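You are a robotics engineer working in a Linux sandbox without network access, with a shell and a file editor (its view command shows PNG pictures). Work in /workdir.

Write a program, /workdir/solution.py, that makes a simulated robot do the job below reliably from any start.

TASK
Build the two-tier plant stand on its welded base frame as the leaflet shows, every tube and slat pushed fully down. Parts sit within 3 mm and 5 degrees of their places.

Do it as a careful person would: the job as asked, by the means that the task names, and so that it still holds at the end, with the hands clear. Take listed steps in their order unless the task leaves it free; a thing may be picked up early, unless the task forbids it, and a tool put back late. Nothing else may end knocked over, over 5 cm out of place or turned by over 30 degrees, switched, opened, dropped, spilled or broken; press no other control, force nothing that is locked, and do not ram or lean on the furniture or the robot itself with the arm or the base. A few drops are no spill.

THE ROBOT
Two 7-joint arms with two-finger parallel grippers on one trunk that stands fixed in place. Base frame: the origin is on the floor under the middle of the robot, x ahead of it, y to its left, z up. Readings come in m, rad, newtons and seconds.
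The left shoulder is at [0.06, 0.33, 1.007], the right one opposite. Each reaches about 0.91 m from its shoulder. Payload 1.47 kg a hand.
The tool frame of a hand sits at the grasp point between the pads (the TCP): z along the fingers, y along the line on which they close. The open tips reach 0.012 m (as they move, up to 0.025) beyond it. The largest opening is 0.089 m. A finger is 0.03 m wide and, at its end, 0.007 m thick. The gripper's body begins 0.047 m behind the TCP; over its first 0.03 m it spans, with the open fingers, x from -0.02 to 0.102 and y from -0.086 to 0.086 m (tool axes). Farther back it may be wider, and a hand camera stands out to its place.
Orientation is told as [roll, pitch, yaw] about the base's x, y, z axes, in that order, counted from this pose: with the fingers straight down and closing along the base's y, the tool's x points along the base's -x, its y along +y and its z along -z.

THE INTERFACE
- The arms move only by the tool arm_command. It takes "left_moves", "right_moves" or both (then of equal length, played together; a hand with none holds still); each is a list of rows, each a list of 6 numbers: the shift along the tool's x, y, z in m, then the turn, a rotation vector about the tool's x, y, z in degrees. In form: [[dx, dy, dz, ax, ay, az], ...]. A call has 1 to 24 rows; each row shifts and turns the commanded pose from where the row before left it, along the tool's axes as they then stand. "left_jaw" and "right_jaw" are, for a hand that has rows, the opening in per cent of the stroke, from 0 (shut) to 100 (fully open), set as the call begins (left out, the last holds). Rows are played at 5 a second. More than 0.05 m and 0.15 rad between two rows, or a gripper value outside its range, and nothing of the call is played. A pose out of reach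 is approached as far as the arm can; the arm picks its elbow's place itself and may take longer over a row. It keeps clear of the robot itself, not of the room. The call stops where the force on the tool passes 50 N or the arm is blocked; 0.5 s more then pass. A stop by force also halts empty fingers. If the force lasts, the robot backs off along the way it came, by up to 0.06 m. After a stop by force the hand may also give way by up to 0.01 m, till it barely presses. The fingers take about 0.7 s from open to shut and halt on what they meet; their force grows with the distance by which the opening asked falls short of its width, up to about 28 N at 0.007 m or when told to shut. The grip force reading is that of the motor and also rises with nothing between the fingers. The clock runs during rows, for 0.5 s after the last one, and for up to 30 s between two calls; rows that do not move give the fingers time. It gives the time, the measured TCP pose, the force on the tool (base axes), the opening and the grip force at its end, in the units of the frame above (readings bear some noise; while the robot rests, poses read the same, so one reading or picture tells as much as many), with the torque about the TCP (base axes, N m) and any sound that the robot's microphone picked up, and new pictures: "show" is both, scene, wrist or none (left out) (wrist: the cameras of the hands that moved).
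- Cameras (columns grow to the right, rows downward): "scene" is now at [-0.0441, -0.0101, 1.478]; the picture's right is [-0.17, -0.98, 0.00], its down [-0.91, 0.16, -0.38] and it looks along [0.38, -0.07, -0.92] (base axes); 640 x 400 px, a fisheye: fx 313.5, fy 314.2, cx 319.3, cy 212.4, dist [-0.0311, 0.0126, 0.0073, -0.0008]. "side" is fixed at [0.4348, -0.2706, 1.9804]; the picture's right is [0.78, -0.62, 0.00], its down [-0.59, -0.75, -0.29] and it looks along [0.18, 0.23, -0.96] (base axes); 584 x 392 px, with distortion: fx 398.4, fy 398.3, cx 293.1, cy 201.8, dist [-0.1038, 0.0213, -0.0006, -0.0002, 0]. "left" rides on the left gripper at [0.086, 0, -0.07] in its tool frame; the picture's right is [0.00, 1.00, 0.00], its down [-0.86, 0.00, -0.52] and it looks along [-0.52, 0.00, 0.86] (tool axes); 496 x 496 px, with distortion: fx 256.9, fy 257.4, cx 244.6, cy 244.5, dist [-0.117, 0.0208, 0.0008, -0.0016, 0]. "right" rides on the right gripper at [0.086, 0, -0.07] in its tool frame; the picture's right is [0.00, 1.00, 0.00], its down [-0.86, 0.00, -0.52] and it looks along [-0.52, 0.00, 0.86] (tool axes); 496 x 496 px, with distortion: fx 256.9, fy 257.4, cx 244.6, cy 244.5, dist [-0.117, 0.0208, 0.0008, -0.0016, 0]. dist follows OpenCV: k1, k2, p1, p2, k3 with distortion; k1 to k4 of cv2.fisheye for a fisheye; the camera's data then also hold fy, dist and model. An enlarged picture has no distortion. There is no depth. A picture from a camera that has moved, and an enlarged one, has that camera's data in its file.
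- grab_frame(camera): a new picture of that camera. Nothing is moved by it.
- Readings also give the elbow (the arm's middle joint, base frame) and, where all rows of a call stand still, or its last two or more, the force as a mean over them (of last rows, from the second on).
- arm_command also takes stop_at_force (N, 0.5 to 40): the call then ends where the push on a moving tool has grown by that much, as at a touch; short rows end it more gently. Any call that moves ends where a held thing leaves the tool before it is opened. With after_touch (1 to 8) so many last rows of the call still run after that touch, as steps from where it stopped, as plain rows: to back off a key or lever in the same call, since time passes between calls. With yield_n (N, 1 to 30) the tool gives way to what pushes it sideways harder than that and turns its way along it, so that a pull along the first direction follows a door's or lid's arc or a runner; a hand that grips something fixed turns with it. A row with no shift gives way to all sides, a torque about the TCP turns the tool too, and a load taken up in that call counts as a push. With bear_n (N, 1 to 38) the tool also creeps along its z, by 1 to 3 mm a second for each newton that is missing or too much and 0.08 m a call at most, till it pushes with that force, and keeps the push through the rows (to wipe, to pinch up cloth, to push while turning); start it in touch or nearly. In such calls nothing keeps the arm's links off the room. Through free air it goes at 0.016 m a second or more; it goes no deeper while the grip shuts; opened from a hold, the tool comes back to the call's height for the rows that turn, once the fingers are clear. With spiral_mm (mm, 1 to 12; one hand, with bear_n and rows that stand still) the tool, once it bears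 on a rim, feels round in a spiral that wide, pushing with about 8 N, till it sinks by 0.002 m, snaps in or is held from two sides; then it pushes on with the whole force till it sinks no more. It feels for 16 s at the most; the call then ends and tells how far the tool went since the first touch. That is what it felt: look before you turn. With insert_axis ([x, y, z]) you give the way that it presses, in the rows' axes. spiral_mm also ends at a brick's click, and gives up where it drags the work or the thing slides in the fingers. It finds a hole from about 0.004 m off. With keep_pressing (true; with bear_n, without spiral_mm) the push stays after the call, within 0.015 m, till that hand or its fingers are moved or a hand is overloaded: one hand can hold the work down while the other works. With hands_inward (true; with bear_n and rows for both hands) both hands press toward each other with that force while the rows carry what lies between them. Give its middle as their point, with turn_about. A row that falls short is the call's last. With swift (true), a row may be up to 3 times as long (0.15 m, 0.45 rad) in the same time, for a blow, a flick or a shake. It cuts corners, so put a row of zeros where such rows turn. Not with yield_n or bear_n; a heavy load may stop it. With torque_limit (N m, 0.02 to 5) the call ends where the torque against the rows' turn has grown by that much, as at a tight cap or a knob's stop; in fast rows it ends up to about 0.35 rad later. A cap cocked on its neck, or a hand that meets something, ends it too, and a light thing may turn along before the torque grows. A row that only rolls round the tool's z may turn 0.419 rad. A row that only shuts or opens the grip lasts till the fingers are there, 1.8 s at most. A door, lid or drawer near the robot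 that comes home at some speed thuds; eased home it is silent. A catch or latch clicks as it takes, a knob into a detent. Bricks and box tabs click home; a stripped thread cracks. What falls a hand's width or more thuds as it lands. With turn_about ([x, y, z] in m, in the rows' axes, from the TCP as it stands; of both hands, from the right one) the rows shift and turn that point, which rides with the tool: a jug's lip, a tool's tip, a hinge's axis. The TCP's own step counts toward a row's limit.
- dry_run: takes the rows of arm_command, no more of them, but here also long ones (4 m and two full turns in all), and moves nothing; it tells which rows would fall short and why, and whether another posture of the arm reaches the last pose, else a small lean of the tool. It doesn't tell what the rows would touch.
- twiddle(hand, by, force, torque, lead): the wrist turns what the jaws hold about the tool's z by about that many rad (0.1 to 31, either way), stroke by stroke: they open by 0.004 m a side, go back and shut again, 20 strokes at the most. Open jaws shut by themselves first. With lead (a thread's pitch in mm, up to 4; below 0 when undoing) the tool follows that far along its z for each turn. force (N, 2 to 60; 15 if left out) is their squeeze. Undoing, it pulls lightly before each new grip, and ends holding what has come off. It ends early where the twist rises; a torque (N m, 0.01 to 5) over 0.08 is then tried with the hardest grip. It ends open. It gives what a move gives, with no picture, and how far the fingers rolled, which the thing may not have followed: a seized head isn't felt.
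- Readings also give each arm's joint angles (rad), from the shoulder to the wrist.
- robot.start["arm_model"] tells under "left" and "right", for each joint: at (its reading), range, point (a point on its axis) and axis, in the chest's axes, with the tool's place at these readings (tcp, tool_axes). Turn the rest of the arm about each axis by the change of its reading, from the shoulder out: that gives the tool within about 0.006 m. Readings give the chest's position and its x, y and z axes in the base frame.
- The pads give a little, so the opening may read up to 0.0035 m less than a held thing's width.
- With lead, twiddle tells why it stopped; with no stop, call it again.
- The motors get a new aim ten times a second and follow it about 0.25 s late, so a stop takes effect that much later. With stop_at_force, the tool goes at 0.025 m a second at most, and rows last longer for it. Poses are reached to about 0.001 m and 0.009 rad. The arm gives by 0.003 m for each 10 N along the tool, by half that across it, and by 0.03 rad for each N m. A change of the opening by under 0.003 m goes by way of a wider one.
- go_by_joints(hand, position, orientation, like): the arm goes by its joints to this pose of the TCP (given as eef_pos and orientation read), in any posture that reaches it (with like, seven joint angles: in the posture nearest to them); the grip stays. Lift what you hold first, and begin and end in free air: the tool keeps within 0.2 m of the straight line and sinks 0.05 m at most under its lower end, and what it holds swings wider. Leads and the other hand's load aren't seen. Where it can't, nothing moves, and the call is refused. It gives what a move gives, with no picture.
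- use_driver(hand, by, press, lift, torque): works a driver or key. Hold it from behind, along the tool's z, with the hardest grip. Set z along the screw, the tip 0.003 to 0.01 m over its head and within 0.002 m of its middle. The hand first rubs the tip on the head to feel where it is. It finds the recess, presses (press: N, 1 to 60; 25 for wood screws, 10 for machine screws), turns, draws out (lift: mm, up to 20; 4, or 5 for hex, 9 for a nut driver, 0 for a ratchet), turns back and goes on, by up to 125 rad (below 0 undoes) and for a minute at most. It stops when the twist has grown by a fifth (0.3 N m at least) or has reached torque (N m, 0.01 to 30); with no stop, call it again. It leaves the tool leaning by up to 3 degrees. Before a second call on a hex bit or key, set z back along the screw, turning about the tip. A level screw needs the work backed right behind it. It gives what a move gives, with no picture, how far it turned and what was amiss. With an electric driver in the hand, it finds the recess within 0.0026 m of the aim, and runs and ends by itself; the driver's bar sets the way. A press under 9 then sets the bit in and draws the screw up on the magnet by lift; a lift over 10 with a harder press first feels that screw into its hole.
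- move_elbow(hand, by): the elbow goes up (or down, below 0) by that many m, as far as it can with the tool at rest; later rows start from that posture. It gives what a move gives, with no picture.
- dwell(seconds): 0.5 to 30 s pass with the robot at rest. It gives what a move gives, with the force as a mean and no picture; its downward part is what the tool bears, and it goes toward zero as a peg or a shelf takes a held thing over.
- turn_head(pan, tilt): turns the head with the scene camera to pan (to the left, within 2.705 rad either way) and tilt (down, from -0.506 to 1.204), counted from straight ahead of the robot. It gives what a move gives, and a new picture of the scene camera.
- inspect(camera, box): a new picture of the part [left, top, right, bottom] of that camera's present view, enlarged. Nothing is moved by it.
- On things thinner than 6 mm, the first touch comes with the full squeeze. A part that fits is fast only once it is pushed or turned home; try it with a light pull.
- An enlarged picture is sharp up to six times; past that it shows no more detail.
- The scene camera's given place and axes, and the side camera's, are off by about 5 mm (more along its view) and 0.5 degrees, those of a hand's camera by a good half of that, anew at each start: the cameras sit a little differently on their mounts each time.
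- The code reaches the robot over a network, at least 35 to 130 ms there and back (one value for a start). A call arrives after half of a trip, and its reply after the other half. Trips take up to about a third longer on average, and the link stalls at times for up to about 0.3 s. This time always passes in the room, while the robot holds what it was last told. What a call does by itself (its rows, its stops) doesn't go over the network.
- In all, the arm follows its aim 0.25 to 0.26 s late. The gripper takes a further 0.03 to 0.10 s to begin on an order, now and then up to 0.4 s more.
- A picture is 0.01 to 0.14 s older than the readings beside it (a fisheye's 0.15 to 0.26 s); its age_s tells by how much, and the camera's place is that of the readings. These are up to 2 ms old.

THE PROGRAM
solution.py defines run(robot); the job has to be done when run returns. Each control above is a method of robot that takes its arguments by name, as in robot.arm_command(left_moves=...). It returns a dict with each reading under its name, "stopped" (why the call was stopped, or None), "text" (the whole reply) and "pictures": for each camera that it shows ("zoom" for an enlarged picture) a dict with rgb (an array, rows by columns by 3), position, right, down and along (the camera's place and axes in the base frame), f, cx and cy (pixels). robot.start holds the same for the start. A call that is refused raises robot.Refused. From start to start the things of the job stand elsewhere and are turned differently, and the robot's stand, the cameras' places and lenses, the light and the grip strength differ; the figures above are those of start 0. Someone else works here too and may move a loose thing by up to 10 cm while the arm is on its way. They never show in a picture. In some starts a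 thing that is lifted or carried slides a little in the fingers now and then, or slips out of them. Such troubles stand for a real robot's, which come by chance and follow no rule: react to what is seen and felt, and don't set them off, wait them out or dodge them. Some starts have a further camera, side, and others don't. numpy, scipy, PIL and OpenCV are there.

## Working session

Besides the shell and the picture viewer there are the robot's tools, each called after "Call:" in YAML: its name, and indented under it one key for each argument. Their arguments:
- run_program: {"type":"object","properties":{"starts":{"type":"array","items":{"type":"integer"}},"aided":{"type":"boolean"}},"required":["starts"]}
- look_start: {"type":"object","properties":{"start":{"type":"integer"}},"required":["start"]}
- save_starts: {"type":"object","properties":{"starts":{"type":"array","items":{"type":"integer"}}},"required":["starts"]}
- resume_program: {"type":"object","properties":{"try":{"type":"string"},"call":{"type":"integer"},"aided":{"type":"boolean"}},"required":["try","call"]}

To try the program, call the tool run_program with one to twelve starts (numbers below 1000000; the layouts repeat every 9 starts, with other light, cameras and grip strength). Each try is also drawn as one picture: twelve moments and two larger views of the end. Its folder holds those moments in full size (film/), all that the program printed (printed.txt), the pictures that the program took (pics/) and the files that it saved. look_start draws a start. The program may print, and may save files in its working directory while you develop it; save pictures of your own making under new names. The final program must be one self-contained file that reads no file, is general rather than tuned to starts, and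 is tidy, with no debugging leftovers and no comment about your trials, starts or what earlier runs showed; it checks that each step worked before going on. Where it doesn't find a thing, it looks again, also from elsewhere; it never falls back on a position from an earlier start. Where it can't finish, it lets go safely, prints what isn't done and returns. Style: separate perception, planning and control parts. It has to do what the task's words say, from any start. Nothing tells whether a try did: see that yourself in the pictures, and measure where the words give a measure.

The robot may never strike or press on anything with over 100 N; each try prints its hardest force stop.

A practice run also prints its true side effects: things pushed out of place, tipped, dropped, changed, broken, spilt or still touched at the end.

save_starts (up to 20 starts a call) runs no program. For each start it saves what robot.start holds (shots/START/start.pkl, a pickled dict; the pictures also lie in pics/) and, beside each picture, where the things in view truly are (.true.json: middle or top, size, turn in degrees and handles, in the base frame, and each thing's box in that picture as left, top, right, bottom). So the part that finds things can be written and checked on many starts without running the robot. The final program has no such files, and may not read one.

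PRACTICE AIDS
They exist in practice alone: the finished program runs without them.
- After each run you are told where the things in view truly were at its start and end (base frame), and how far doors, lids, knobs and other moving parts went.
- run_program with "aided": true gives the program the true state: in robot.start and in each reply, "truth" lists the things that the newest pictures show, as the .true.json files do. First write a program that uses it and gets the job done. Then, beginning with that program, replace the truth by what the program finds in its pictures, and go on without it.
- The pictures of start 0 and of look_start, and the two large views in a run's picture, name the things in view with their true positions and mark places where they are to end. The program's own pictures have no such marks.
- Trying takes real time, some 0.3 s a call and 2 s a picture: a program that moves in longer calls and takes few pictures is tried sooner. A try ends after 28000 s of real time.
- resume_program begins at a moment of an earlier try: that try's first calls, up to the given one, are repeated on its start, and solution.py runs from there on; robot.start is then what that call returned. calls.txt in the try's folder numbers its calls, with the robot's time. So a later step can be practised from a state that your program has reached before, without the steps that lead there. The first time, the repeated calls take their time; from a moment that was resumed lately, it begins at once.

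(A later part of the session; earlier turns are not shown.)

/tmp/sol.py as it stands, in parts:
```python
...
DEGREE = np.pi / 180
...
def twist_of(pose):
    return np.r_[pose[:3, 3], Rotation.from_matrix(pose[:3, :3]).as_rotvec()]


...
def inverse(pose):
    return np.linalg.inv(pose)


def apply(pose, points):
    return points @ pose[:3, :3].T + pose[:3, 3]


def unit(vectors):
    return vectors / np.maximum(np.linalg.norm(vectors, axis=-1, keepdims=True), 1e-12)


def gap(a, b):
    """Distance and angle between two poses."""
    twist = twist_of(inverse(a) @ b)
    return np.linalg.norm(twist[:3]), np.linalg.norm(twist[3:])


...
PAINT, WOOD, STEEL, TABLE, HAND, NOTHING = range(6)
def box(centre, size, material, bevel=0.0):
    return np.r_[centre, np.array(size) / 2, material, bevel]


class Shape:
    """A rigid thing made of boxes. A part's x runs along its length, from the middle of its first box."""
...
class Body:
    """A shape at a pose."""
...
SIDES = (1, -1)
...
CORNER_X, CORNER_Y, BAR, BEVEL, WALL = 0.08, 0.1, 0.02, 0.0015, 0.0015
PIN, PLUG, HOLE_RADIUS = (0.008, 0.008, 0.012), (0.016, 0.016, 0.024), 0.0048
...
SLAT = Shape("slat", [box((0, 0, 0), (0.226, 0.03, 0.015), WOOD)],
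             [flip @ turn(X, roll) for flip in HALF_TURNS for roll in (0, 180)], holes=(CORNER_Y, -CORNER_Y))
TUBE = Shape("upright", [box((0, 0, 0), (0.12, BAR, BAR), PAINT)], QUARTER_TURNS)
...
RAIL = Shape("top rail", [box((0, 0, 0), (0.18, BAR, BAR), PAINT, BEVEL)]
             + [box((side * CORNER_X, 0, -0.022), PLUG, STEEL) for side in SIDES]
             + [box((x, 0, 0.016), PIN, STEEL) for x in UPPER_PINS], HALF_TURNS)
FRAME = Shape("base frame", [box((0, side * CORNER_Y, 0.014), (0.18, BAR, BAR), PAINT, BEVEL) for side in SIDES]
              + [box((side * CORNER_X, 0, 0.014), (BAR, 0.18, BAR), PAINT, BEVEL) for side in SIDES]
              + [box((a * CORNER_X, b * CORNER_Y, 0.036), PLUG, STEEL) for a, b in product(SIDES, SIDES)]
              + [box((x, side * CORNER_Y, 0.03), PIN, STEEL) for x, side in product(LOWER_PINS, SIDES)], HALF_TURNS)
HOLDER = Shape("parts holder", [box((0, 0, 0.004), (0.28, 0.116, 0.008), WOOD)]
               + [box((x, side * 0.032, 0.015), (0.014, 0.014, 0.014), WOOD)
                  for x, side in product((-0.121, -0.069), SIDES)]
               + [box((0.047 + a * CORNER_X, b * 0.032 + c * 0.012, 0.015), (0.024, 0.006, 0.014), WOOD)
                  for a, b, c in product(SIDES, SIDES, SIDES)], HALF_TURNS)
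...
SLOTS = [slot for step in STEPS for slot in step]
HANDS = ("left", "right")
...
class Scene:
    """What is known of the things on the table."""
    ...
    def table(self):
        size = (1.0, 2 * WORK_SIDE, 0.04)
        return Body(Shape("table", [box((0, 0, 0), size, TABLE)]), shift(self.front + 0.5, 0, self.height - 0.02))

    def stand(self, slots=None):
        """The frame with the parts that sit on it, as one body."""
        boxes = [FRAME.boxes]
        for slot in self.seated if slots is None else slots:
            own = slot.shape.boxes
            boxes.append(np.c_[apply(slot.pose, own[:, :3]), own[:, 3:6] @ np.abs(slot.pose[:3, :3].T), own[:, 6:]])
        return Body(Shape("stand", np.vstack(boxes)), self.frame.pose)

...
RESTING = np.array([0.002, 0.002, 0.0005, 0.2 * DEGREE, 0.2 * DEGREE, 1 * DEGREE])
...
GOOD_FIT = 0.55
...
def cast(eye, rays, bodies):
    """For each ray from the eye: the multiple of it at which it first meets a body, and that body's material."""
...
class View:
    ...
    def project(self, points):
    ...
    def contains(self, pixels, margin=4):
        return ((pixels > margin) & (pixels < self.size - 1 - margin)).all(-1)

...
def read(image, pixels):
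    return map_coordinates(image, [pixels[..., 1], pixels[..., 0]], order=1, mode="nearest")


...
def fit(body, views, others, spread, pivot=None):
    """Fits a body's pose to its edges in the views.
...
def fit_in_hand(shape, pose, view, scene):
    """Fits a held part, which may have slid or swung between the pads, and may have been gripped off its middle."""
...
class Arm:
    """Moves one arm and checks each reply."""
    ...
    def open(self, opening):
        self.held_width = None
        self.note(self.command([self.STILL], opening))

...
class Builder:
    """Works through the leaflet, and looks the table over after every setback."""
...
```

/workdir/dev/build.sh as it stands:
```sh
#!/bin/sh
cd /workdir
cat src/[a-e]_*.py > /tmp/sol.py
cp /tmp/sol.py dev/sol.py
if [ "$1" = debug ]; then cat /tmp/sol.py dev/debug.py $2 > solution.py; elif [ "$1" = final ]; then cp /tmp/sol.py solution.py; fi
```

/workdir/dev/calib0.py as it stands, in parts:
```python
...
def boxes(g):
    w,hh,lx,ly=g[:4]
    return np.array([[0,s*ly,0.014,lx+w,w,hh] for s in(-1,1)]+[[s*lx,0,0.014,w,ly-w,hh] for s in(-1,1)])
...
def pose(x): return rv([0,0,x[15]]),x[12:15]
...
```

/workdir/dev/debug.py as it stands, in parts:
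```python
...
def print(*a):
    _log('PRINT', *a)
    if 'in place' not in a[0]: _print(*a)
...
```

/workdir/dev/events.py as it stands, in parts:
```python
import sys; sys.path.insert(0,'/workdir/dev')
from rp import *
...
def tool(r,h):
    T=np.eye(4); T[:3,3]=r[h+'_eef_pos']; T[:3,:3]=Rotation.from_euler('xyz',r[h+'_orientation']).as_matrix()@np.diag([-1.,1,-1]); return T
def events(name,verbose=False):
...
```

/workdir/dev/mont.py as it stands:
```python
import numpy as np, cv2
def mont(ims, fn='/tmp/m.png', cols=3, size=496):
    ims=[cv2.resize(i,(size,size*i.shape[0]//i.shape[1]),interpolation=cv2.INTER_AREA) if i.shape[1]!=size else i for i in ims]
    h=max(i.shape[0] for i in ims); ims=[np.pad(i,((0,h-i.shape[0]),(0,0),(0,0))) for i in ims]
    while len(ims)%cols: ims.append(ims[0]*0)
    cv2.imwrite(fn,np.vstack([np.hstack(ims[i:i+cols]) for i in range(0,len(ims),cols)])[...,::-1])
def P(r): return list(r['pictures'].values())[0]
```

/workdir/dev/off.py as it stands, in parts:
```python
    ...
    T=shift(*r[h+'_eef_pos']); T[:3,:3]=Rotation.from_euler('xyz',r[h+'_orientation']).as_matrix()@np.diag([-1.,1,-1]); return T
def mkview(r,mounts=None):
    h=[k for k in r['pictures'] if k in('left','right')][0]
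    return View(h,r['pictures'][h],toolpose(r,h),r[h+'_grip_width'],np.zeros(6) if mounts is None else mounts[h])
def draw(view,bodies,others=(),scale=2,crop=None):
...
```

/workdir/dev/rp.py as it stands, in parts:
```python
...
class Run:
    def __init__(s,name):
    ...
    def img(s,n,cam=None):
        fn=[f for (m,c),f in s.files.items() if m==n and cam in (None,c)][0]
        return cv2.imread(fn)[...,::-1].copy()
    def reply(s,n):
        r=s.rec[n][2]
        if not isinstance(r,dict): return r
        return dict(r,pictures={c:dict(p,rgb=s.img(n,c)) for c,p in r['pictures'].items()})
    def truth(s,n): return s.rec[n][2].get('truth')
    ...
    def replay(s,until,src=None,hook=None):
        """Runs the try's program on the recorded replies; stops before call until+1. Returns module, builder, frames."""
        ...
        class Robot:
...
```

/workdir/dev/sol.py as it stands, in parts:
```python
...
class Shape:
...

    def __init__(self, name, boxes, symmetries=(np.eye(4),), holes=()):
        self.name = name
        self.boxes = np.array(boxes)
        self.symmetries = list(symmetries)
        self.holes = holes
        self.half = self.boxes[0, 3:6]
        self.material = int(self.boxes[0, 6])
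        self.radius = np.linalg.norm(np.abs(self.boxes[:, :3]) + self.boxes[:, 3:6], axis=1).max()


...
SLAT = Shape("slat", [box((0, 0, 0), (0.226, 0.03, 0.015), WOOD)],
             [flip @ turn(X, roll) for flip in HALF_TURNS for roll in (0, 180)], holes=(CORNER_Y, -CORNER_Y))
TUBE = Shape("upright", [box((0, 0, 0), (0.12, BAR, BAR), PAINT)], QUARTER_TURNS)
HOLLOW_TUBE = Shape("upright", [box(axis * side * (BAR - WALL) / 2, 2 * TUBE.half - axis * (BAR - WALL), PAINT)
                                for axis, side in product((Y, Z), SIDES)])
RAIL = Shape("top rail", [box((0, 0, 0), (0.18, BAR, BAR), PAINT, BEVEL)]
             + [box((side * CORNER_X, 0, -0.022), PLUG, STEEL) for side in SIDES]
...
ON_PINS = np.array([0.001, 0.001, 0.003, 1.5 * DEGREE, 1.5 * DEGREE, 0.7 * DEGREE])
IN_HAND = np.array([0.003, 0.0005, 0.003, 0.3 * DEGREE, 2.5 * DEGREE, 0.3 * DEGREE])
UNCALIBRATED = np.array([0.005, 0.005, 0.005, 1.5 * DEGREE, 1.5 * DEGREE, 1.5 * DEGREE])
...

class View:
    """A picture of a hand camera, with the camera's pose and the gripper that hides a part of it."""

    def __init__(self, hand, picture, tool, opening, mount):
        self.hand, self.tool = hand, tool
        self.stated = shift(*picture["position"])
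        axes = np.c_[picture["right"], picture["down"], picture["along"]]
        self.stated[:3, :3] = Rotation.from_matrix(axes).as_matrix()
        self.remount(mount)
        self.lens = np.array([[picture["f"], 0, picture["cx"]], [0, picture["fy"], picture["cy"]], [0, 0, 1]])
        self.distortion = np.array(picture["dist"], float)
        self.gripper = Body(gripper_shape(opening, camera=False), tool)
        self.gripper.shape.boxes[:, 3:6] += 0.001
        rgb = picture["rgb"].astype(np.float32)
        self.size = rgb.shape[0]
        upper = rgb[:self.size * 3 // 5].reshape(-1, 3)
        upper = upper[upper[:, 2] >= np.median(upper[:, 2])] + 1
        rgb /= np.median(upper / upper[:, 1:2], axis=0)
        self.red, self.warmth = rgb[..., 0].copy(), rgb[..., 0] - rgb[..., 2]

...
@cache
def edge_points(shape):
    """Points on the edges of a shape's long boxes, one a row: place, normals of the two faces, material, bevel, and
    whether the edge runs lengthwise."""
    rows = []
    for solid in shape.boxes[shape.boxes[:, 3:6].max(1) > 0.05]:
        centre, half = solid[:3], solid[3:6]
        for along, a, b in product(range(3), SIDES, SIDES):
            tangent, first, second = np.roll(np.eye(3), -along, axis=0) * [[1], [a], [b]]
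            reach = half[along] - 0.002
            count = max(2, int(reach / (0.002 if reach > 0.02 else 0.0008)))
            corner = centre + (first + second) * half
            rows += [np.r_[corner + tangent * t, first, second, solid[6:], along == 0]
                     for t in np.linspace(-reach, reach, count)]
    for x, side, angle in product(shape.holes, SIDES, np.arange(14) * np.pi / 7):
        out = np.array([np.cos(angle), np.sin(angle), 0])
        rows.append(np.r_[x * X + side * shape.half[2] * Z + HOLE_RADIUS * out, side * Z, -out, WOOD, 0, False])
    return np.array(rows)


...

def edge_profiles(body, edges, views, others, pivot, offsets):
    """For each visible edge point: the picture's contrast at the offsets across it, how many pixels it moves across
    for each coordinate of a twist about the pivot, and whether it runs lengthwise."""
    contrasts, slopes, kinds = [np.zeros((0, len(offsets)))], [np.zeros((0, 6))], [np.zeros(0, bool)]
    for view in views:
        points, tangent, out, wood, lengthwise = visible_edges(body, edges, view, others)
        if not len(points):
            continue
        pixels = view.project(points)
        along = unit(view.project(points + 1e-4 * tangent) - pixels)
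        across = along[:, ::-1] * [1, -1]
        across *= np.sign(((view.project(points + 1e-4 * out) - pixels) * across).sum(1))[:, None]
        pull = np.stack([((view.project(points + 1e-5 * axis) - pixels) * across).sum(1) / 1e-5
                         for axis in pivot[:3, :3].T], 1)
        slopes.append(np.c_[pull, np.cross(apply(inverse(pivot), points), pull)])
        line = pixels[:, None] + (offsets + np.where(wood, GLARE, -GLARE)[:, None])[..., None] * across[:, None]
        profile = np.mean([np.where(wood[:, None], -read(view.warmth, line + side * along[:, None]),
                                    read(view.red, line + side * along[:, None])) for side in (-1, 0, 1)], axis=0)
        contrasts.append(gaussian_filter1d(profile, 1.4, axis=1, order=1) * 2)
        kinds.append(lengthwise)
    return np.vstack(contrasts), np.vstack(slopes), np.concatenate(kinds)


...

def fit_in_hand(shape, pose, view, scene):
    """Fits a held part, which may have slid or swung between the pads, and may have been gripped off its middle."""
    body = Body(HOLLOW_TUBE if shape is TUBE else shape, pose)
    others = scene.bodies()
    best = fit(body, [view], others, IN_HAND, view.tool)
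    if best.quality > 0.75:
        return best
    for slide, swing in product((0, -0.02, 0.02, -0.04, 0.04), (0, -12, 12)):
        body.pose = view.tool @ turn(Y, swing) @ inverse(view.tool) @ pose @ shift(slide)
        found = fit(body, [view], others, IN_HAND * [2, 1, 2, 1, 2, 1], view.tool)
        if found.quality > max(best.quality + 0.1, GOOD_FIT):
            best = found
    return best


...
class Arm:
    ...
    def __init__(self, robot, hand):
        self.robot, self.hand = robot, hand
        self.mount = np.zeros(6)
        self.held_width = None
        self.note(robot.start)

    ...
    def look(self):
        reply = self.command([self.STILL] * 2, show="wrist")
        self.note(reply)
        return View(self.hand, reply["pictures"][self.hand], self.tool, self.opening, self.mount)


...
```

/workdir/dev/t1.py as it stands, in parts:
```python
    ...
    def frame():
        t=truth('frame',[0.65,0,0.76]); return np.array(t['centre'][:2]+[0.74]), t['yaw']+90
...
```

```bash
cd /workdir
python - <<'EOF'
import re
def sub(fn,a,b,cnt=1):
    s=open(fn).read(); assert s.count(a)>=1,(fn,a); open(fn,'w').write(s.replace(a,b,cnt))
A,B,C,D,E=['src/%s.py'%n for n in('a_models','b_perception','c_planning','d_control','e_job')]
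sub(A,'''    def __init__(self, name, boxes, symmetries=(np.eye(4),), holes=()):
        self.name = name
        self.boxes = np.array(boxes)
        self.symmetries = list(symmetries)
        self.holes = holes
''','''    def __init__(self, name, boxes, symmetries=(np.eye(4),)):
        self.name = name
        self.boxes = np.array(boxes)
        self.symmetries = list(symmetries)
''')
sub(A,'''for roll in (0, 180)], holes=(CORNER_Y, -CORNER_Y))''','''for roll in (0, 180)])''')
sub(A,'''HOLLOW_TUBE = Shape("upright", [box(axis * side * (BAR - WALL) / 2, 2 * TUBE.half - axis * (BAR - WALL), PAINT)
                                for axis, side in product((Y, Z), SIDES)])
''','')
s=open(B).read()
i,j=s.index('@cache\ndef edge_points'),s.index('def edge_profiles')
s=s[:i]+'''LENGTHWISE, CROSSWISE, BORE = range(3)


@cache
def edge_points(shape):
    """Points on the edges of a shape's long boxes and of its holes, one a row: place, normals of the two faces,
    material, bevel and kind of edge."""
    rows = []
    for solid in shape.boxes[shape.boxes[:, 3:6].max(1) > 0.05]:
        centre, half = solid[:3], solid[3:6]
        for along, a, b in product(range(3), SIDES, SIDES):
            tangent, first, second = np.roll(np.eye(3), -along, axis=0) * [[1], [a], [b]]
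            reach = half[along] - 0.002
            count = max(2, int(reach / (0.002 if reach > 0.02 else 0.0008)))
            corner = centre + (first + second) * half
            rows += [np.r_[corner + tangent * t, first, second, solid[6:], CROSSWISE if along else LENGTHWISE]
                     for t in np.linspace(-reach, reach, count)]
    if shape is SLAT:
        for end, side, angle in product(SIDES, SIDES, np.arange(14) * np.pi / 7):
            out = np.array([np.cos(angle), np.sin(angle), 0])
            hole = end * CORNER_Y * X + side * shape.half[2] * Z
            rows.append(np.r_[hole + HOLE_RADIUS * out, side * Z, -out, WOOD, 0, CROSSWISE])
    if shape is TUBE:
        for end, out, t in product(SIDES, (Y, Z, -Y, -Z), np.linspace(-0.006, 0.006, 6)):
            place = end * shape.half[0] * X + out * (BAR / 2 - WALL) + t * np.cross(X, out)
            rows.append(np.r_[place, end * X, out, PAINT, 0, BORE])
    return np.array(rows)


def visible_edges(body, edges, view, others):
    """The edge points that should show in the view, with their tangents and outward directions.

    Paint is seen by its outline against something lighter and well behind it, since shadows blur an edge close to
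    the table. Wood is seen by the rim of its upper face, and a tube's end, from near, by its dark bore."""
    turned = body.pose[:3, :3].T
    points, first, second = apply(body.pose, edges[:, :3]), edges[:, 3:6] @ turned, edges[:, 6:9] @ turned
    wood, bore = edges[:, 9] == WOOD, edges[:, 11] == BORE
    swap = ((second[:, 2] > first[:, 2]) & ~bore)[:, None]
    upper, lower = np.where(swap, second, first), np.where(swap, first, second)
    sight, distance = unit(view.eye - points), np.linalg.norm(view.eye - points, axis=1)
    upper_seen, lower_seen = (upper * sight).sum(1), (lower * sight).sum(1)
    outline = (upper_seen * lower_seen < 0) & ~bore
    keep = np.select([wood, bore], [(upper[:, 2] > 0.7) & (upper_seen > 0.2), (upper_seen > 0.6) & (distance < 0.18)],
                     outline) & view.contains(view.project(points))
    points, upper, lower, sight, distance, wood, bore, outline, edges = (
        column[keep] for column in (points, upper, lower, sight, distance, wood, bore, outline, edges))
    tangent = np.cross(upper, lower)
    out = unit(np.cross(tangent, sight))
    out *= np.sign((out * np.where(outline[:, None], upper + lower, lower)).sum(1))[:, None]
    points = points + edges[:, 10:11] * (out - upper - lower)
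    rays, aside = points - view.eye, out * distance[:, None] * 2.5 / view.lens[0, 0]
    bodies = others + [body, view.gripper]
    inner_depth, inner = cast(view.eye, rays - 0.6 * aside, bodies)
    outer_depth, outer = cast(view.eye, rays + aside, bodies)
    hidden, behind = (1 - inner_depth) * distance, (outer_depth - 1) * distance
    seen = (inner == edges[:, 9]) & (hidden < np.where(wood | bore, 0.005, 0.02))
    seen &= np.select([wood, bore], [(outer != HAND) & (behind > -0.003) & ((outer != WOOD) | (behind < 0.01)), True],
                      np.isin(outer, (TABLE, WOOD)) & (behind > np.where(lower[:, 2] < -0.7, 0.04, 0.011)))
    return points[seen], tangent[seen], out[seen], wood[seen], edges[seen, 11] == LENGTHWISE


'''+s[j:]
i=s.index('def fit_in_hand')
s=s[:i]+'''def fit_in_hand(body, view, scene):
    """Fits a held part: as it lay between the pads before or, if the picture doesn't bear that out, as it has slid."""
    others = scene.bodies()
    steady = fit(body, [view], others, GRIPPED, view.tool)
    if steady.quality > GOOD_FIT and gap(steady.pose, body.pose)[0] < 0.001:
        return steady
    slid = fit(body, [view], others, SLID, view.tool)
    return slid if slid.quality > max(GOOD_FIT, steady.quality - 0.05) else steady


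'''
s=s.replace('IN_HAND = np.array([0.003, 0.0005, 0.003, 0.3 * DEGREE, 2.5 * DEGREE, 0.3 * DEGREE])','''GRIPPED = np.array([0.0008, 0.0005, 0.0008, 0.3 * DEGREE, 0.4 * DEGREE, 0.3 * DEGREE])
SLID = np.array([0.004, 0.0005, 0.004, 0.3 * DEGREE, 3 * DEGREE, 0.3 * DEGREE])''')
open(B,'w').write(s)
EOF
dev/build.sh
cat > dev/inhand.py <<'EOF'
"""Collects (view, load, scene) at each in-hand check of recorded tries -> /tmp/inhand_<run>.pkl (plain data)"""
import sys; sys.path.insert(0,'/workdir/dev')
from rp import *
def plain(sc): return dict(height=sc.height,front=sc.front,frame=sc.frame.pose.copy(),holder=sc.holder.pose.copy() if sc.holder else None,seated=[s.name for s in sc.seated],loose=[(b.shape.name,b.pose.copy()) for b in sc.loose])
if __name__=='__main__':
  for name in sys.argv[1:]:
    R=Run(name); out=[]
    def hook(m,Robot):
        old=m.Arm.look; B=[]
        oi=m.Builder.__init__
        def init(b,r): B.append(b); oi(b,r)
        m.Builder.__init__=init
        def look(arm):
            v=old(arm); f=sys._getframe(1); L=f.f_locals
            if B[0].scene.frame:
                load=L.get('load'); 
                out.append(dict(n=Robot.n,hand=arm.hand,mount=arm.mount,where=f.f_code.co_name,up=f.f_back.f_code.co_name,scene=plain(B[0].scene),load=load and (load.shape.name,load.pose.copy())))
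            return v
        m.Arm.look=look
    R.replay(min(len(R.rec)-1,int(os.environ.get('UNTIL',700))),hook=hook)
    pickle.dump(out,open('/tmp/looks_%s.pkl'%name,'wb'))
EOF
cat >> dev/off.py <<'EOF'
def shape_named(n): return {s.name:s for s in (SLAT,TUBE,RAIL)}[n]
def scene_from(d):
    sc=Scene(); sc.height,sc.front=d['height'],d['front']; sc.frame=Body(FRAME,d['frame'].copy()); sc.holder=None if d['holder'] is None else Body(HOLDER,d['holder'].copy())
    sc.seated=[s for n in d['seated'] for s in SLOTS if s.name==n]; sc.loose=[Body(shape_named(n),p.copy()) for n,p in d['loose']]; return sc
def look_view(R,L): return mkview(R.reply(L['n']),{L['hand']:L['mount']})
def tw(P,Q,tool):
    w=twist_of(inverse(tool)@P@inverse(Q)@tool); return np.r_[w[:3]*1000,w[3:]/DEGREE].round(1)
EOF
export OMP_NUM_THREADS=1 OPENBLAS_NUM_THREADS=1; (python dev/inhand.py 007_start0 007_start2 & UNTIL=640 python dev/inhand.py 007_start5; wait); ls -la /tmp/looks_*
```

```text
-rw-r--r-- 1 agent agent 144159 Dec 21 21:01 /tmp/looks_007_start0.pkl
-rw-r--r-- 1 agent agent 135894 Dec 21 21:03 /tmp/looks_007_start2.pkl
-rw-r--r-- 1 agent agent 217598 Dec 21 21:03 /tmp/looks_007_start5.pkl
```

```bash
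cd /workdir && cat > /tmp/b.py <<'EOF'
import sys; sys.path.insert(0,'/workdir/dev')
from rp import *; from off import *
ims=[]
for name in ('007_start0','007_start2','007_start5'):
    R=Run(name); print(name); cur=None
    for L in pickle.load(open('/tmp/looks_%s.pkl'%name,'rb')):
        if L['where']!='check_load': continue
        v=look_view(R,L); sc=scene_from(L['scene']); sh=shape_named(L['load'][0])
        if L['up']=='carry_out': cur=L['load'][1]
        b=Body(sh,v.tool@cur); f=fit_in_hand(b,v,sc)
        t=min([t for t in R.truth(L['n']) if sh.name in t['name']],key=lambda t:np.linalg.norm(np.array(t['centre'])-b.position))
        c=apply(f.pose,np.array([0,0,-.006]) if sh is RAIL else np.zeros(3))
        line=[L['n'],sh.name,L['up'][:4],tw(f.pose,b.pose,v.tool),'q%.2f m%.2f'%(f.quality,f.missed),'vs truth',((c-t['centre'])*1000).round(1)]
        if f.quality>GOOD_FIT: cur=inverse(v.tool)@f.pose
        if L['up']=='seat':
            g=fit(sc.stand(),[v],sc.others()+[Body(sh,v.tool@cur)],RESTING); line+=['stand q%.2f m%.2f'%(g.quality,g.missed),((g.pose[:3,3]-sc.frame.position)*1000).round(1)]
            if sh is TUBE or g.quality<.6: ims.append(draw(v,[Body(sh,v.tool@cur),Body(sc.stand().shape,g.pose)],sc.others()))
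        if sh is TUBE or f.quality<.8 or np.abs(line[3]).max()>1.2: print(*line)
pickle.dump(ims,open('/tmp/ims.pkl','wb')); print(len(ims))
mont([i[200:800,200:800] for i in ims[:12]],cols=4,size=480)
EOF
python /tmp/b.py
```

```text
007_start0
72 slat seat [ 1.6  0.2 -0.  -0.1 -0.4  0.1] q0.94 m0.00 vs truth [-0.9 -0.9  0.6] stand q0.92 m0.00 [-0.2  0.1  0.1]
162 slat seat [-0.2 -0.2  2.2  0.  -0.1 -0. ] q0.94 m0.00 vs truth [-0.6 -1.3 -0.2] stand q0.95 m0.00 [-0.   0.6  0.3]
185 upright carr [ 0.3  0.6 -0.5  0.  -0.1  0.1] q0.50 m0.00 vs truth [-0.8 -1.  -0. ]
190 upright seat [ 0.5  0.7 -0.2 -0.  -0.1  0.1] q0.20 m0.09 vs truth [-0.8 -0.8  0.1] stand q0.33 m0.20 [0.8 0.4 0.5]
238 upright carr [ 0.3  0.4 -0.2 -0.2 -0.  -0.1] q0.76 m0.09 vs truth [-1.7 -0.5 -0.8]
242 upright seat [-0.3 -0.1  0.3  0.   0.1 -0. ] q0.75 m0.12 vs truth [-1.   0.1 -0.5] stand q0.69 m0.21 [-0.3  0.7  0.2]
265 upright carr [ 0.1  0.7 -0.1  0.  -0.2  0. ] q0.91 m0.02 vs truth [-0.9 -0.9 -0.3]
270 upright seat [0.3 0.1 0.1 0.1 0.2 0. ] q0.82 m0.08 vs truth [-0.1 -0.8 -0.8] stand q0.71 m0.22 [ 0.7 -0.7  0.3]
293 upright carr [-0.1  0.6 -0.6  0.4 -0.1  0.2] q0.85 m0.04 vs truth [-0.6 -0.8 -0.6]
297 upright seat [-0.6  0.  -0.6  0.   0.1  0. ] q0.88 m0.04 vs truth [ 0.7 -1.4 -0. ] stand q0.84 m0.06 [-0.  0. -0.]
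320 upright carr [-0.2  0.7 -0.4  0.3 -0.   0.2] q0.82 m0.06 vs truth [-0.9 -0.6 -1.2]
324 upright seat [ 0.3  0.2 -0.1  0.   0.1  0. ] q0.89 m0.03 vs truth [-0.6 -0.7 -0.2] stand q0.98 m0.01 [-0.6 -0.1  0.2]
429 slat seat [ 3.4  0.9 -3.5  0.  -1.8 -0.3] q0.86 m0.04 vs truth [-0.8 -0.4  3.6] stand q0.95 m0.04 [-0.5 -0.2 -0.5]
505 slat seat [-0.2  0.3 -1.6  0.1 -0.7 -0.1] q0.94 m0.00 vs truth [ 1.2 -1.4  0.4] stand q0.94 m0.03 [-0.2 -0.6 -1.1]
007_start2
94 slat carr [-0.1 -0.9  0.2  0.   0.   0.2] q0.00 m0.83 vs truth [ 37.  -67.8  34.9]
99 slat seat [-0.1 -0.9  0.3  0.   0.   0.2] q0.00 m0.84 vs truth [-44.5   1.4  25. ] stand q0.55 m0.08 [ 0.1  0.6 -0.2]
154 slat seat [-1.4 -0.2 -1.  -0.  -0.3  0. ] q0.94 m0.00 vs truth [1.1 1.  0.6] stand q0.94 m0.00 [ 0.6  0.6 -0.2]
180 slat seat [-0.9 -0.5 -2.   0.1 -0.5 -0. ] q0.94 m0.00 vs truth [1.5 1.  1. ] stand q0.83 m0.08 [0.1 0.4 0.4]
203 upright carr [ 0.3  0.  -0.7  0.   0.  -0. ] q0.00 m0.00 vs truth [-0.2  0.2  0.3]
208 upright seat [-0.7  0.   0.2  0.   0.  -0. ] q0.00 m0.07 vs truth [-0.  -0.3  1.2] stand q0.64 m0.18 [-0.7 -1.2  0.2]
231 upright carr [-0.3  0.7 -0.1  0.4 -0.2  0.2] q0.67 m0.11 vs truth [ 0.1  0.8 -0.7]
236 upright seat [-1.  -0.8 -0.8  0.2 -0.  -0. ] q0.68 m0.14 vs truth [-1.2  0.6 -0.2] stand q0.00 m0.28 [-0.2 -4.8  0.5]
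287 upright carr [-0.4  0.4  0.2 -0.2 -0.  -0.1] q0.74 m0.13 vs truth [ 0.8  0.3 -0.4]
292 upright seat [-1.  -0.7 -0.4  0.1  0.   0. ] q0.73 m0.13 vs truth [-0.8  0.  -0.8] stand q0.71 m0.22 [-0.  -1.1  0.2]
315 upright carr [-0.6  0.2  0.5  0.3 -0.2  0.2] q0.83 m0.05 vs truth [ 0.5  0.1 -1. ]
319 upright seat [ 0.   0.5 -0.4  0.   0.1  0. ] q0.84 m0.06 vs truth [ 0.4  0.8 -1.3] stand q0.69 m0.02 [0.1 1.3 0.3]
341 upright carr [-0.3  0.7 -0.1  0.4 -0.1  0.2] q0.85 m0.05 vs truth [ 1.   1.1 -0.2]
345 upright seat [ 0.2 -0.1 -0.2  0.1  0.2 -0. ] q0.93 m0.01 vs truth [ 0.2  0.5 -0.4] stand q0.97 m0.02 [ 0.1 -0.4  0.4]
449 slat seat [-0.6 -0.2 -2.5  0.  -0.6 -0. ] q0.88 m0.02 vs truth [0.9 0.7 1.9] stand q0.95 m0.00 [ 0.9 -0.2  0.4]
503 slat seat [-3.  -0.5 -1.5  0.1  2.  -0.1] q0.62 m0.09 vs truth [1.  1.5 0.4] stand q0.58 m0.36 [ 1.5 -0.5  0.2]
007_start5
97 slat seat [ 0.6  1.3  0.1 -0.1  0.1 -0. ] q0.94 m0.00 vs truth [-1.1 -0.7 -0.1] stand q0.94 m0.00 [ 0.  -0.2  0. ]
143 upright carr [ 0.3  1.1 -0.3  0.1  0.   0.1] q0.00 m0.00 vs truth [-0.3 -1.  -0.1]
148 upright seat [ 0.2  0.9 -0.4  0.1  0.   0.1] q0.00 m0.10 vs truth [-0.6 -1.3 -0.6] stand q0.60 m0.21 [ 1.1 -1.2  0.2]
206 upright carr [ 0.5  0.4 -0.5  0.  -0.   0.1] q0.00 m0.00 vs truth [-0.3 -0.8  0.5]
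211 upright seat [ 0.1  0.5 -0.2  0.   0.   0.1] q0.00 m0.07 vs truth [-0.8 -0.1  0.7] stand q0.60 m0.20 [ 0.4 -0.8  0.2]
264 upright carr [-0.4  0.5 -0.3  0.   0.1  0.1] q0.00 m0.31 vs truth [-0.5 -0.7 -0.2]
269 upright seat [-0.1  0.7 -0.9  0.1  0.1  0.1] q0.00 m0.09 vs truth [-0.4 -0.9 -0.4] stand q0.73 m0.10 [ 0.2 -0.2  0.4]
323 upright carr [-1.4  0.1  0.9 -0.  -0.1 -0. ] q0.66 m0.22 vs truth [-0.8 -2.3 -0.7]
328 upright seat [ 1.4  0.4  0.9 -0.1 -0.4 -0. ] q0.67 m0.21 vs truth [ 0.6 -1.  -1.7] stand q0.00 m0.04 [ 0.5  1.8 -0.3]
375 upright carr [-2.  -0.  -2.3 -0.   0.5  0. ] q0.00 m0.53 vs truth [-0.9 -0.   1.5]
423 upright carr [ 0.3 -0.3 -0.4  0.4 -0.1  0.1] q0.79 m0.08 vs truth [-1.5  0.7 -0.5]
427 upright seat [-0.3  0.2 -0.1  0.1  0.2 -0. ] q0.84 m0.07 vs truth [-1.5 -0.1 -0.7] stand q0.74 m0.17 [-0.4  0.2 -0.1]
488 upright carr [-0.3 -0.1 -0.4  0.  -0.1  0.1] q0.30 m0.47 vs truth [-0.8 -0.3  0. ]
494 upright seat [-1.7 -0.1 -0.  -0.   0.  -0.1] q0.90 m0.04 vs truth [-1.   0.6 -0.9] stand q0.67 m0.18 [-0.5  0.4 -0.2]
517 upright carr [-1.2 -0.2 -0.3  0.   0.   0. ] q0.42 m0.39 vs truth [ 0.1 -0.3 -0.5]
566 upright carr [-1.3  0.2 -0.3 -0.   0.2  0.1] q0.50 m0.30 vs truth [0.2 0.6 0.4]
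571 upright seat [-2.3  1.   0.8  0.   0.   0.2] q0.90 m0.03 vs truth [-0.8 -0.  -1.5] stand q0.95 m0.01 [-0.2  0.3 -0. ]
19
```

View /tmp/m.png

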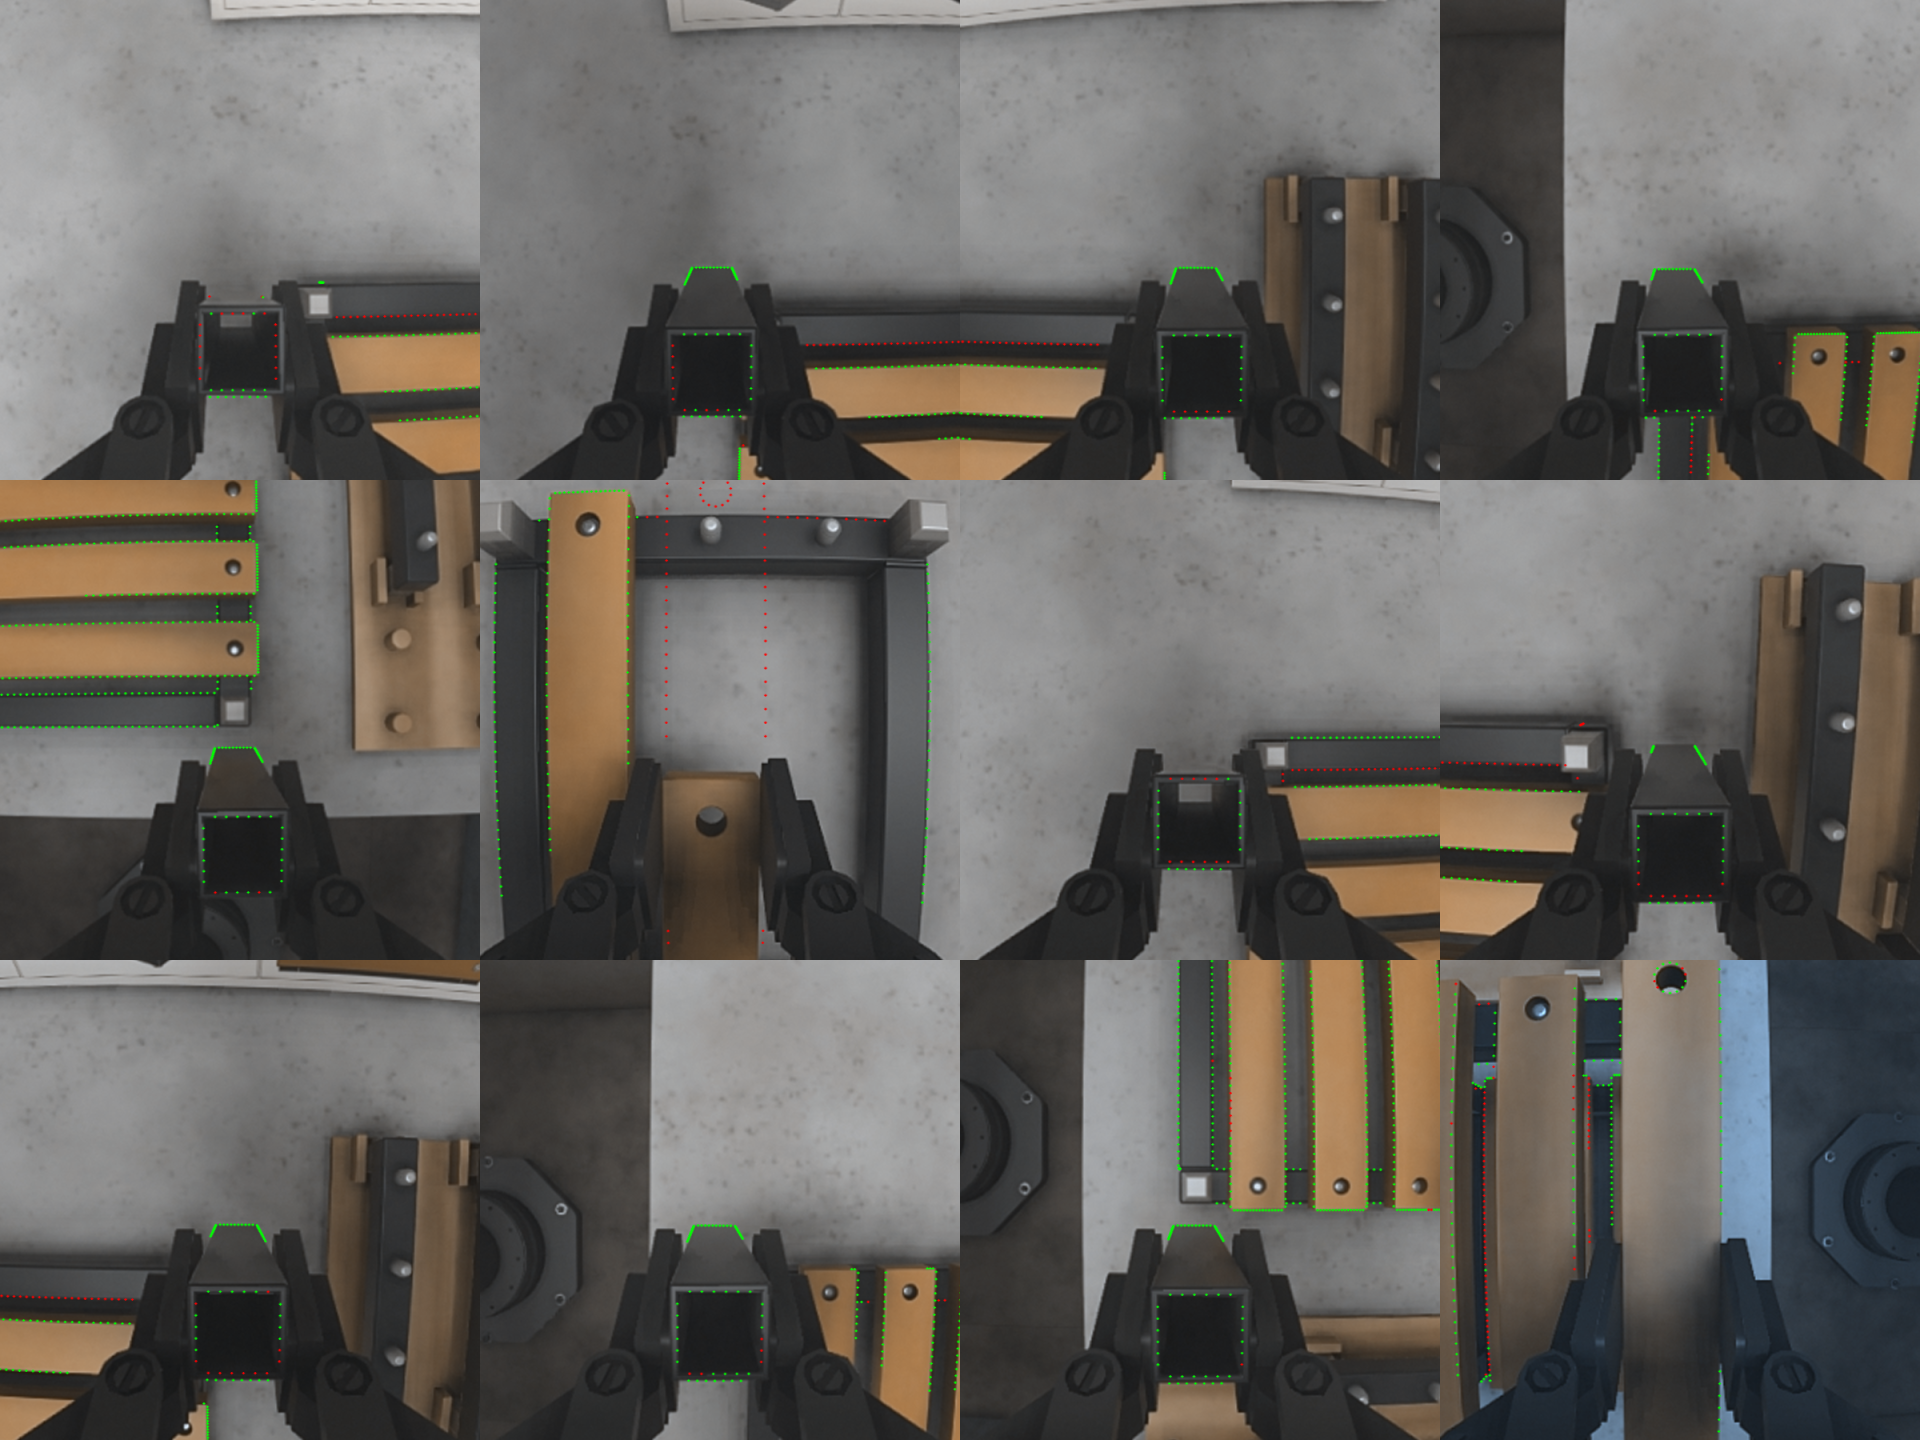

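```bash
cd /workdir && cat > dev/ed.py <<'EOF'
A,B,C,D,E=['/workdir/src/%s.py'%n for n in('a_models','b_perception','c_planning','d_control','e_job')]
def sub(fn,a,b):
    s=open(fn).read(); assert s.count(a)==1,(fn,s.count(a),a); open(fn,'w').write(s.replace(a,b))
def span(fn,a,b,new):
    """replaces from a up to (not including) b; b None = end of file"""
    s=open(fn).read(); assert s.count(a)==1,(fn,s.count(a),a); i=s.index(a); j=len(s) if b is None else s.index(b,i+1); open(fn,'w').write(s[:i]+new+s[j:])
EOF
cat > /tmp/e.py <<'EOF'
import sys; sys.path.insert(0,'/workdir/dev')
from ed import *
sub(B,'''class View:
''','''def colour_cast(rgb):
    """A camera's colour for grey, from a picture whose upper part is mostly table and wall."""
    upper = rgb[:len(rgb) * 3 // 5].reshape(-1, 3) + 1.0
    lighter = upper[upper[:, 2] >= np.median(upper[:, 2])]
    return np.median(lighter / lighter[:, 1:2], axis=0)


class View:
''')
sub(B,'def __init__(self, hand, picture, tool, opening, mount):','def __init__(self, hand, picture, tool, opening, mount, grey):')
span(B,'        rgb = picture["rgb"].astype(np.float32)','        self.red, self','''        rgb = (picture["rgb"] / grey).astype(np.float32)
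        self.size = len(rgb)
''')
sub(D,'''        self.mount = np.zeros(6)
''','''        self.mount, self.grey = np.zeros(6), None
''')
sub(D,'''        return View(self.hand, reply["pictures"][self.hand], self.tool, self.opening, self.mount)''','''        picture = reply["pictures"][self.hand]
        if self.grey is None:
            self.grey = colour_cast(picture["rgb"])
        return View(self.hand, picture, self.tool, self.opening, self.mount, self.grey)''')
EOF
python /tmp/e.py && dev/build.sh && python - <<'EOF'
s=open('/workdir/dev/off.py').read()
s=s.replace("def mkview(r,mounts=None):","def mkview(r,mounts=None,grey=None):").replace("if mounts is None else mounts[h])","if mounts is None else mounts[h],colour_cast(r['pictures'][h]['rgb']) if grey is None else grey)")
s=s.replace("def look_view(R,L): return mkview(R.reply(L['n']),{L['hand']:L['mount']})","""def grey_of(R,h): return colour_cast(R.img(min(n for n,c in R.files if c==h and n>0),h))
def look_view(R,L): return mkview(R.reply(L['n']),{L['hand']:L['mount']},grey_of(R,L['hand']))""")
open('/workdir/dev/off.py','w').write(s)
EOF
cat > /tmp/c.py <<'EOF'
import sys; sys.path.insert(0,'/workdir/dev')
from rp import *; from off import *
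for name in ('007_start0','007_start2','007_start5'):
    R=Run(name)
    for h in HANDS:
        G=np.array([colour_cast(R.img(n,h)) for n,c in R.files if c==h and 0<n<400]); print(name,h,G[:4,[0,2]].round(3).tolist(),np.percentile(G[:,[0,2]],[10,50,90],axis=0).round(3).tolist())
EOF
python /tmp/c.py; sed -i "s/if sh is TUBE or f.quality<.8 or np.abs(line\[3\]).max()>1.2/if sh is not TUBE and (f.quality<.8 or np.abs(line[3]).max()>1.2)/" /tmp/b.py; python /tmp/b.py
```

```text
007_start0 left [[1.015, 0.963], [1.016, 0.963], [1.015, 0.962], [1.016, 0.96]] [[1.014, 0.96], [1.015, 0.962], [1.017, 0.963]]
007_start0 right [[1.067, 0.936], [1.071, 0.932], [1.069, 0.93], [1.069, 0.929]] [[1.067, 0.929], [1.068, 0.929], [1.071, 0.932]]
007_start2 left [[1.013, 0.949], [1.015, 0.949], [1.014, 0.947], [1.016, 0.945]] [[1.013, 0.945], [1.014, 0.947], [1.015, 0.948]]
007_start2 right [[1.051, 0.905], [1.058, 0.901], [1.053, 0.898], [1.056, 0.897]] [[1.05, 0.896], [1.053, 0.898], [1.058, 0.901]]
007_start5 left [[0.966, 1.011], [0.964, 1.012], [0.963, 1.011], [0.964, 1.011]] [[0.962, 1.008], [0.964, 1.011], [0.965, 1.012]]
007_start5 right [[0.994, 0.995], [0.993, 1.0], [0.988, 0.994], [0.988, 0.994]] [[0.988, 0.994], [0.989, 0.994], [0.994, 1.0]]
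007_start0
72 slat seat [ 1.6  0.2 -0.  -0.1 -0.4  0.1] q0.94 m0.00 vs truth [-0.9 -0.9  0.6] stand q0.92 m0.00 [-0.2  0.1  0.1]
162 slat seat [-0.3 -0.3  2.3  0.   0.1 -0. ] q0.94 m0.00 vs truth [-0.6 -1.3 -0.4] stand q0.95 m0.00 [-0.   0.6  0.3]
429 slat seat [ 3.4  0.9 -3.5  0.  -1.8 -0.3] q0.86 m0.04 vs truth [-0.8 -0.4  3.5] stand q0.95 m0.04 [-0.5 -0.2 -0.5]
505 slat seat [-0.2  0.3 -1.6  0.1 -0.7 -0.1] q0.94 m0.00 vs truth [ 1.2 -1.3  0.4] stand q0.94 m0.03 [-0.2 -0.6 -1.1]
007_start2
94 slat carr [-0.1 -0.9  0.2  0.   0.   0.2] q0.00 m0.83 vs truth [ 37.  -67.8  34.9]
99 slat seat [-0.1 -0.9  0.3  0.   0.   0.2] q0.00 m0.84 vs truth [-44.5   1.4  25. ] stand q0.55 m0.08 [ 0.1  0.6 -0.2]
154 slat seat [-1.3 -0.2 -1.  -0.  -0.3  0. ] q0.94 m0.00 vs truth [1.1 1.  0.6] stand q0.94 m0.00 [ 0.6  0.6 -0.2]
180 slat seat [-1.  -0.5 -1.9  0.1 -0.5 -0. ] q0.94 m0.00 vs truth [1.5 1.  1. ] stand q0.83 m0.08 [0.1 0.4 0.4]
449 slat seat [-0.7 -0.2 -2.3  0.  -0.5 -0. ] q0.88 m0.02 vs truth [0.9 0.7 1.8] stand q0.95 m0.00 [ 0.8 -0.2  0.4]
503 slat seat [-1.5 -0.5 -0.7  0.   0.1  0. ] q0.88 m0.00 vs truth [1.1 0.6 0.3] stand q0.78 m0.02 [ 0.9 -0.3  0.2]
007_start5
97 slat seat [ 0.6  1.3  0.1 -0.1  0.1 -0. ] q0.94 m0.00 vs truth [-1.1 -0.7 -0.1] stand q0.94 m0.00 [ 0.  -0.2  0. ]
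18
```

```bash
cd /workdir && cat > /tmp/c.py <<'EOF'
import sys; sys.path.insert(0,'/workdir/dev')
from rp import *; from off import *
ims=[]
name='007_start5'; R=Run(name)
for L in pickle.load(open('/tmp/looks_%s.pkl'%name,'rb')):
    if L['n'] in (323,328,375,488,494,517,566,571):
        v=look_view(R,L); sc=scene_from(L['scene']); sh=shape_named(L['load'][0]); b=Body(sh,v.tool@L['load'][1]); f=fit_in_hand(b,v,sc)
        ims.append(draw(v,[Body(sh,f.pose)],sc.bodies())[200:,100:892]); print(L['n'],f.quality,f.missed)
mont(ims,cols=4,size=480)
EOF
python /tmp/c.py
```

```text
323 0.6607142857142857 0.22093023255813954
328 0.6666666666666666 0.20689655172413793
375 0.0 0.5294117647058824
488 0.2978723404255319 0.4696969696969697
494 0.9038461538461539 0.037037037037037035
517 0.4230769230769231 0.3924050632911392
566 0.5 0.3037974683544304
571 0.9 0.02702702702702703
```

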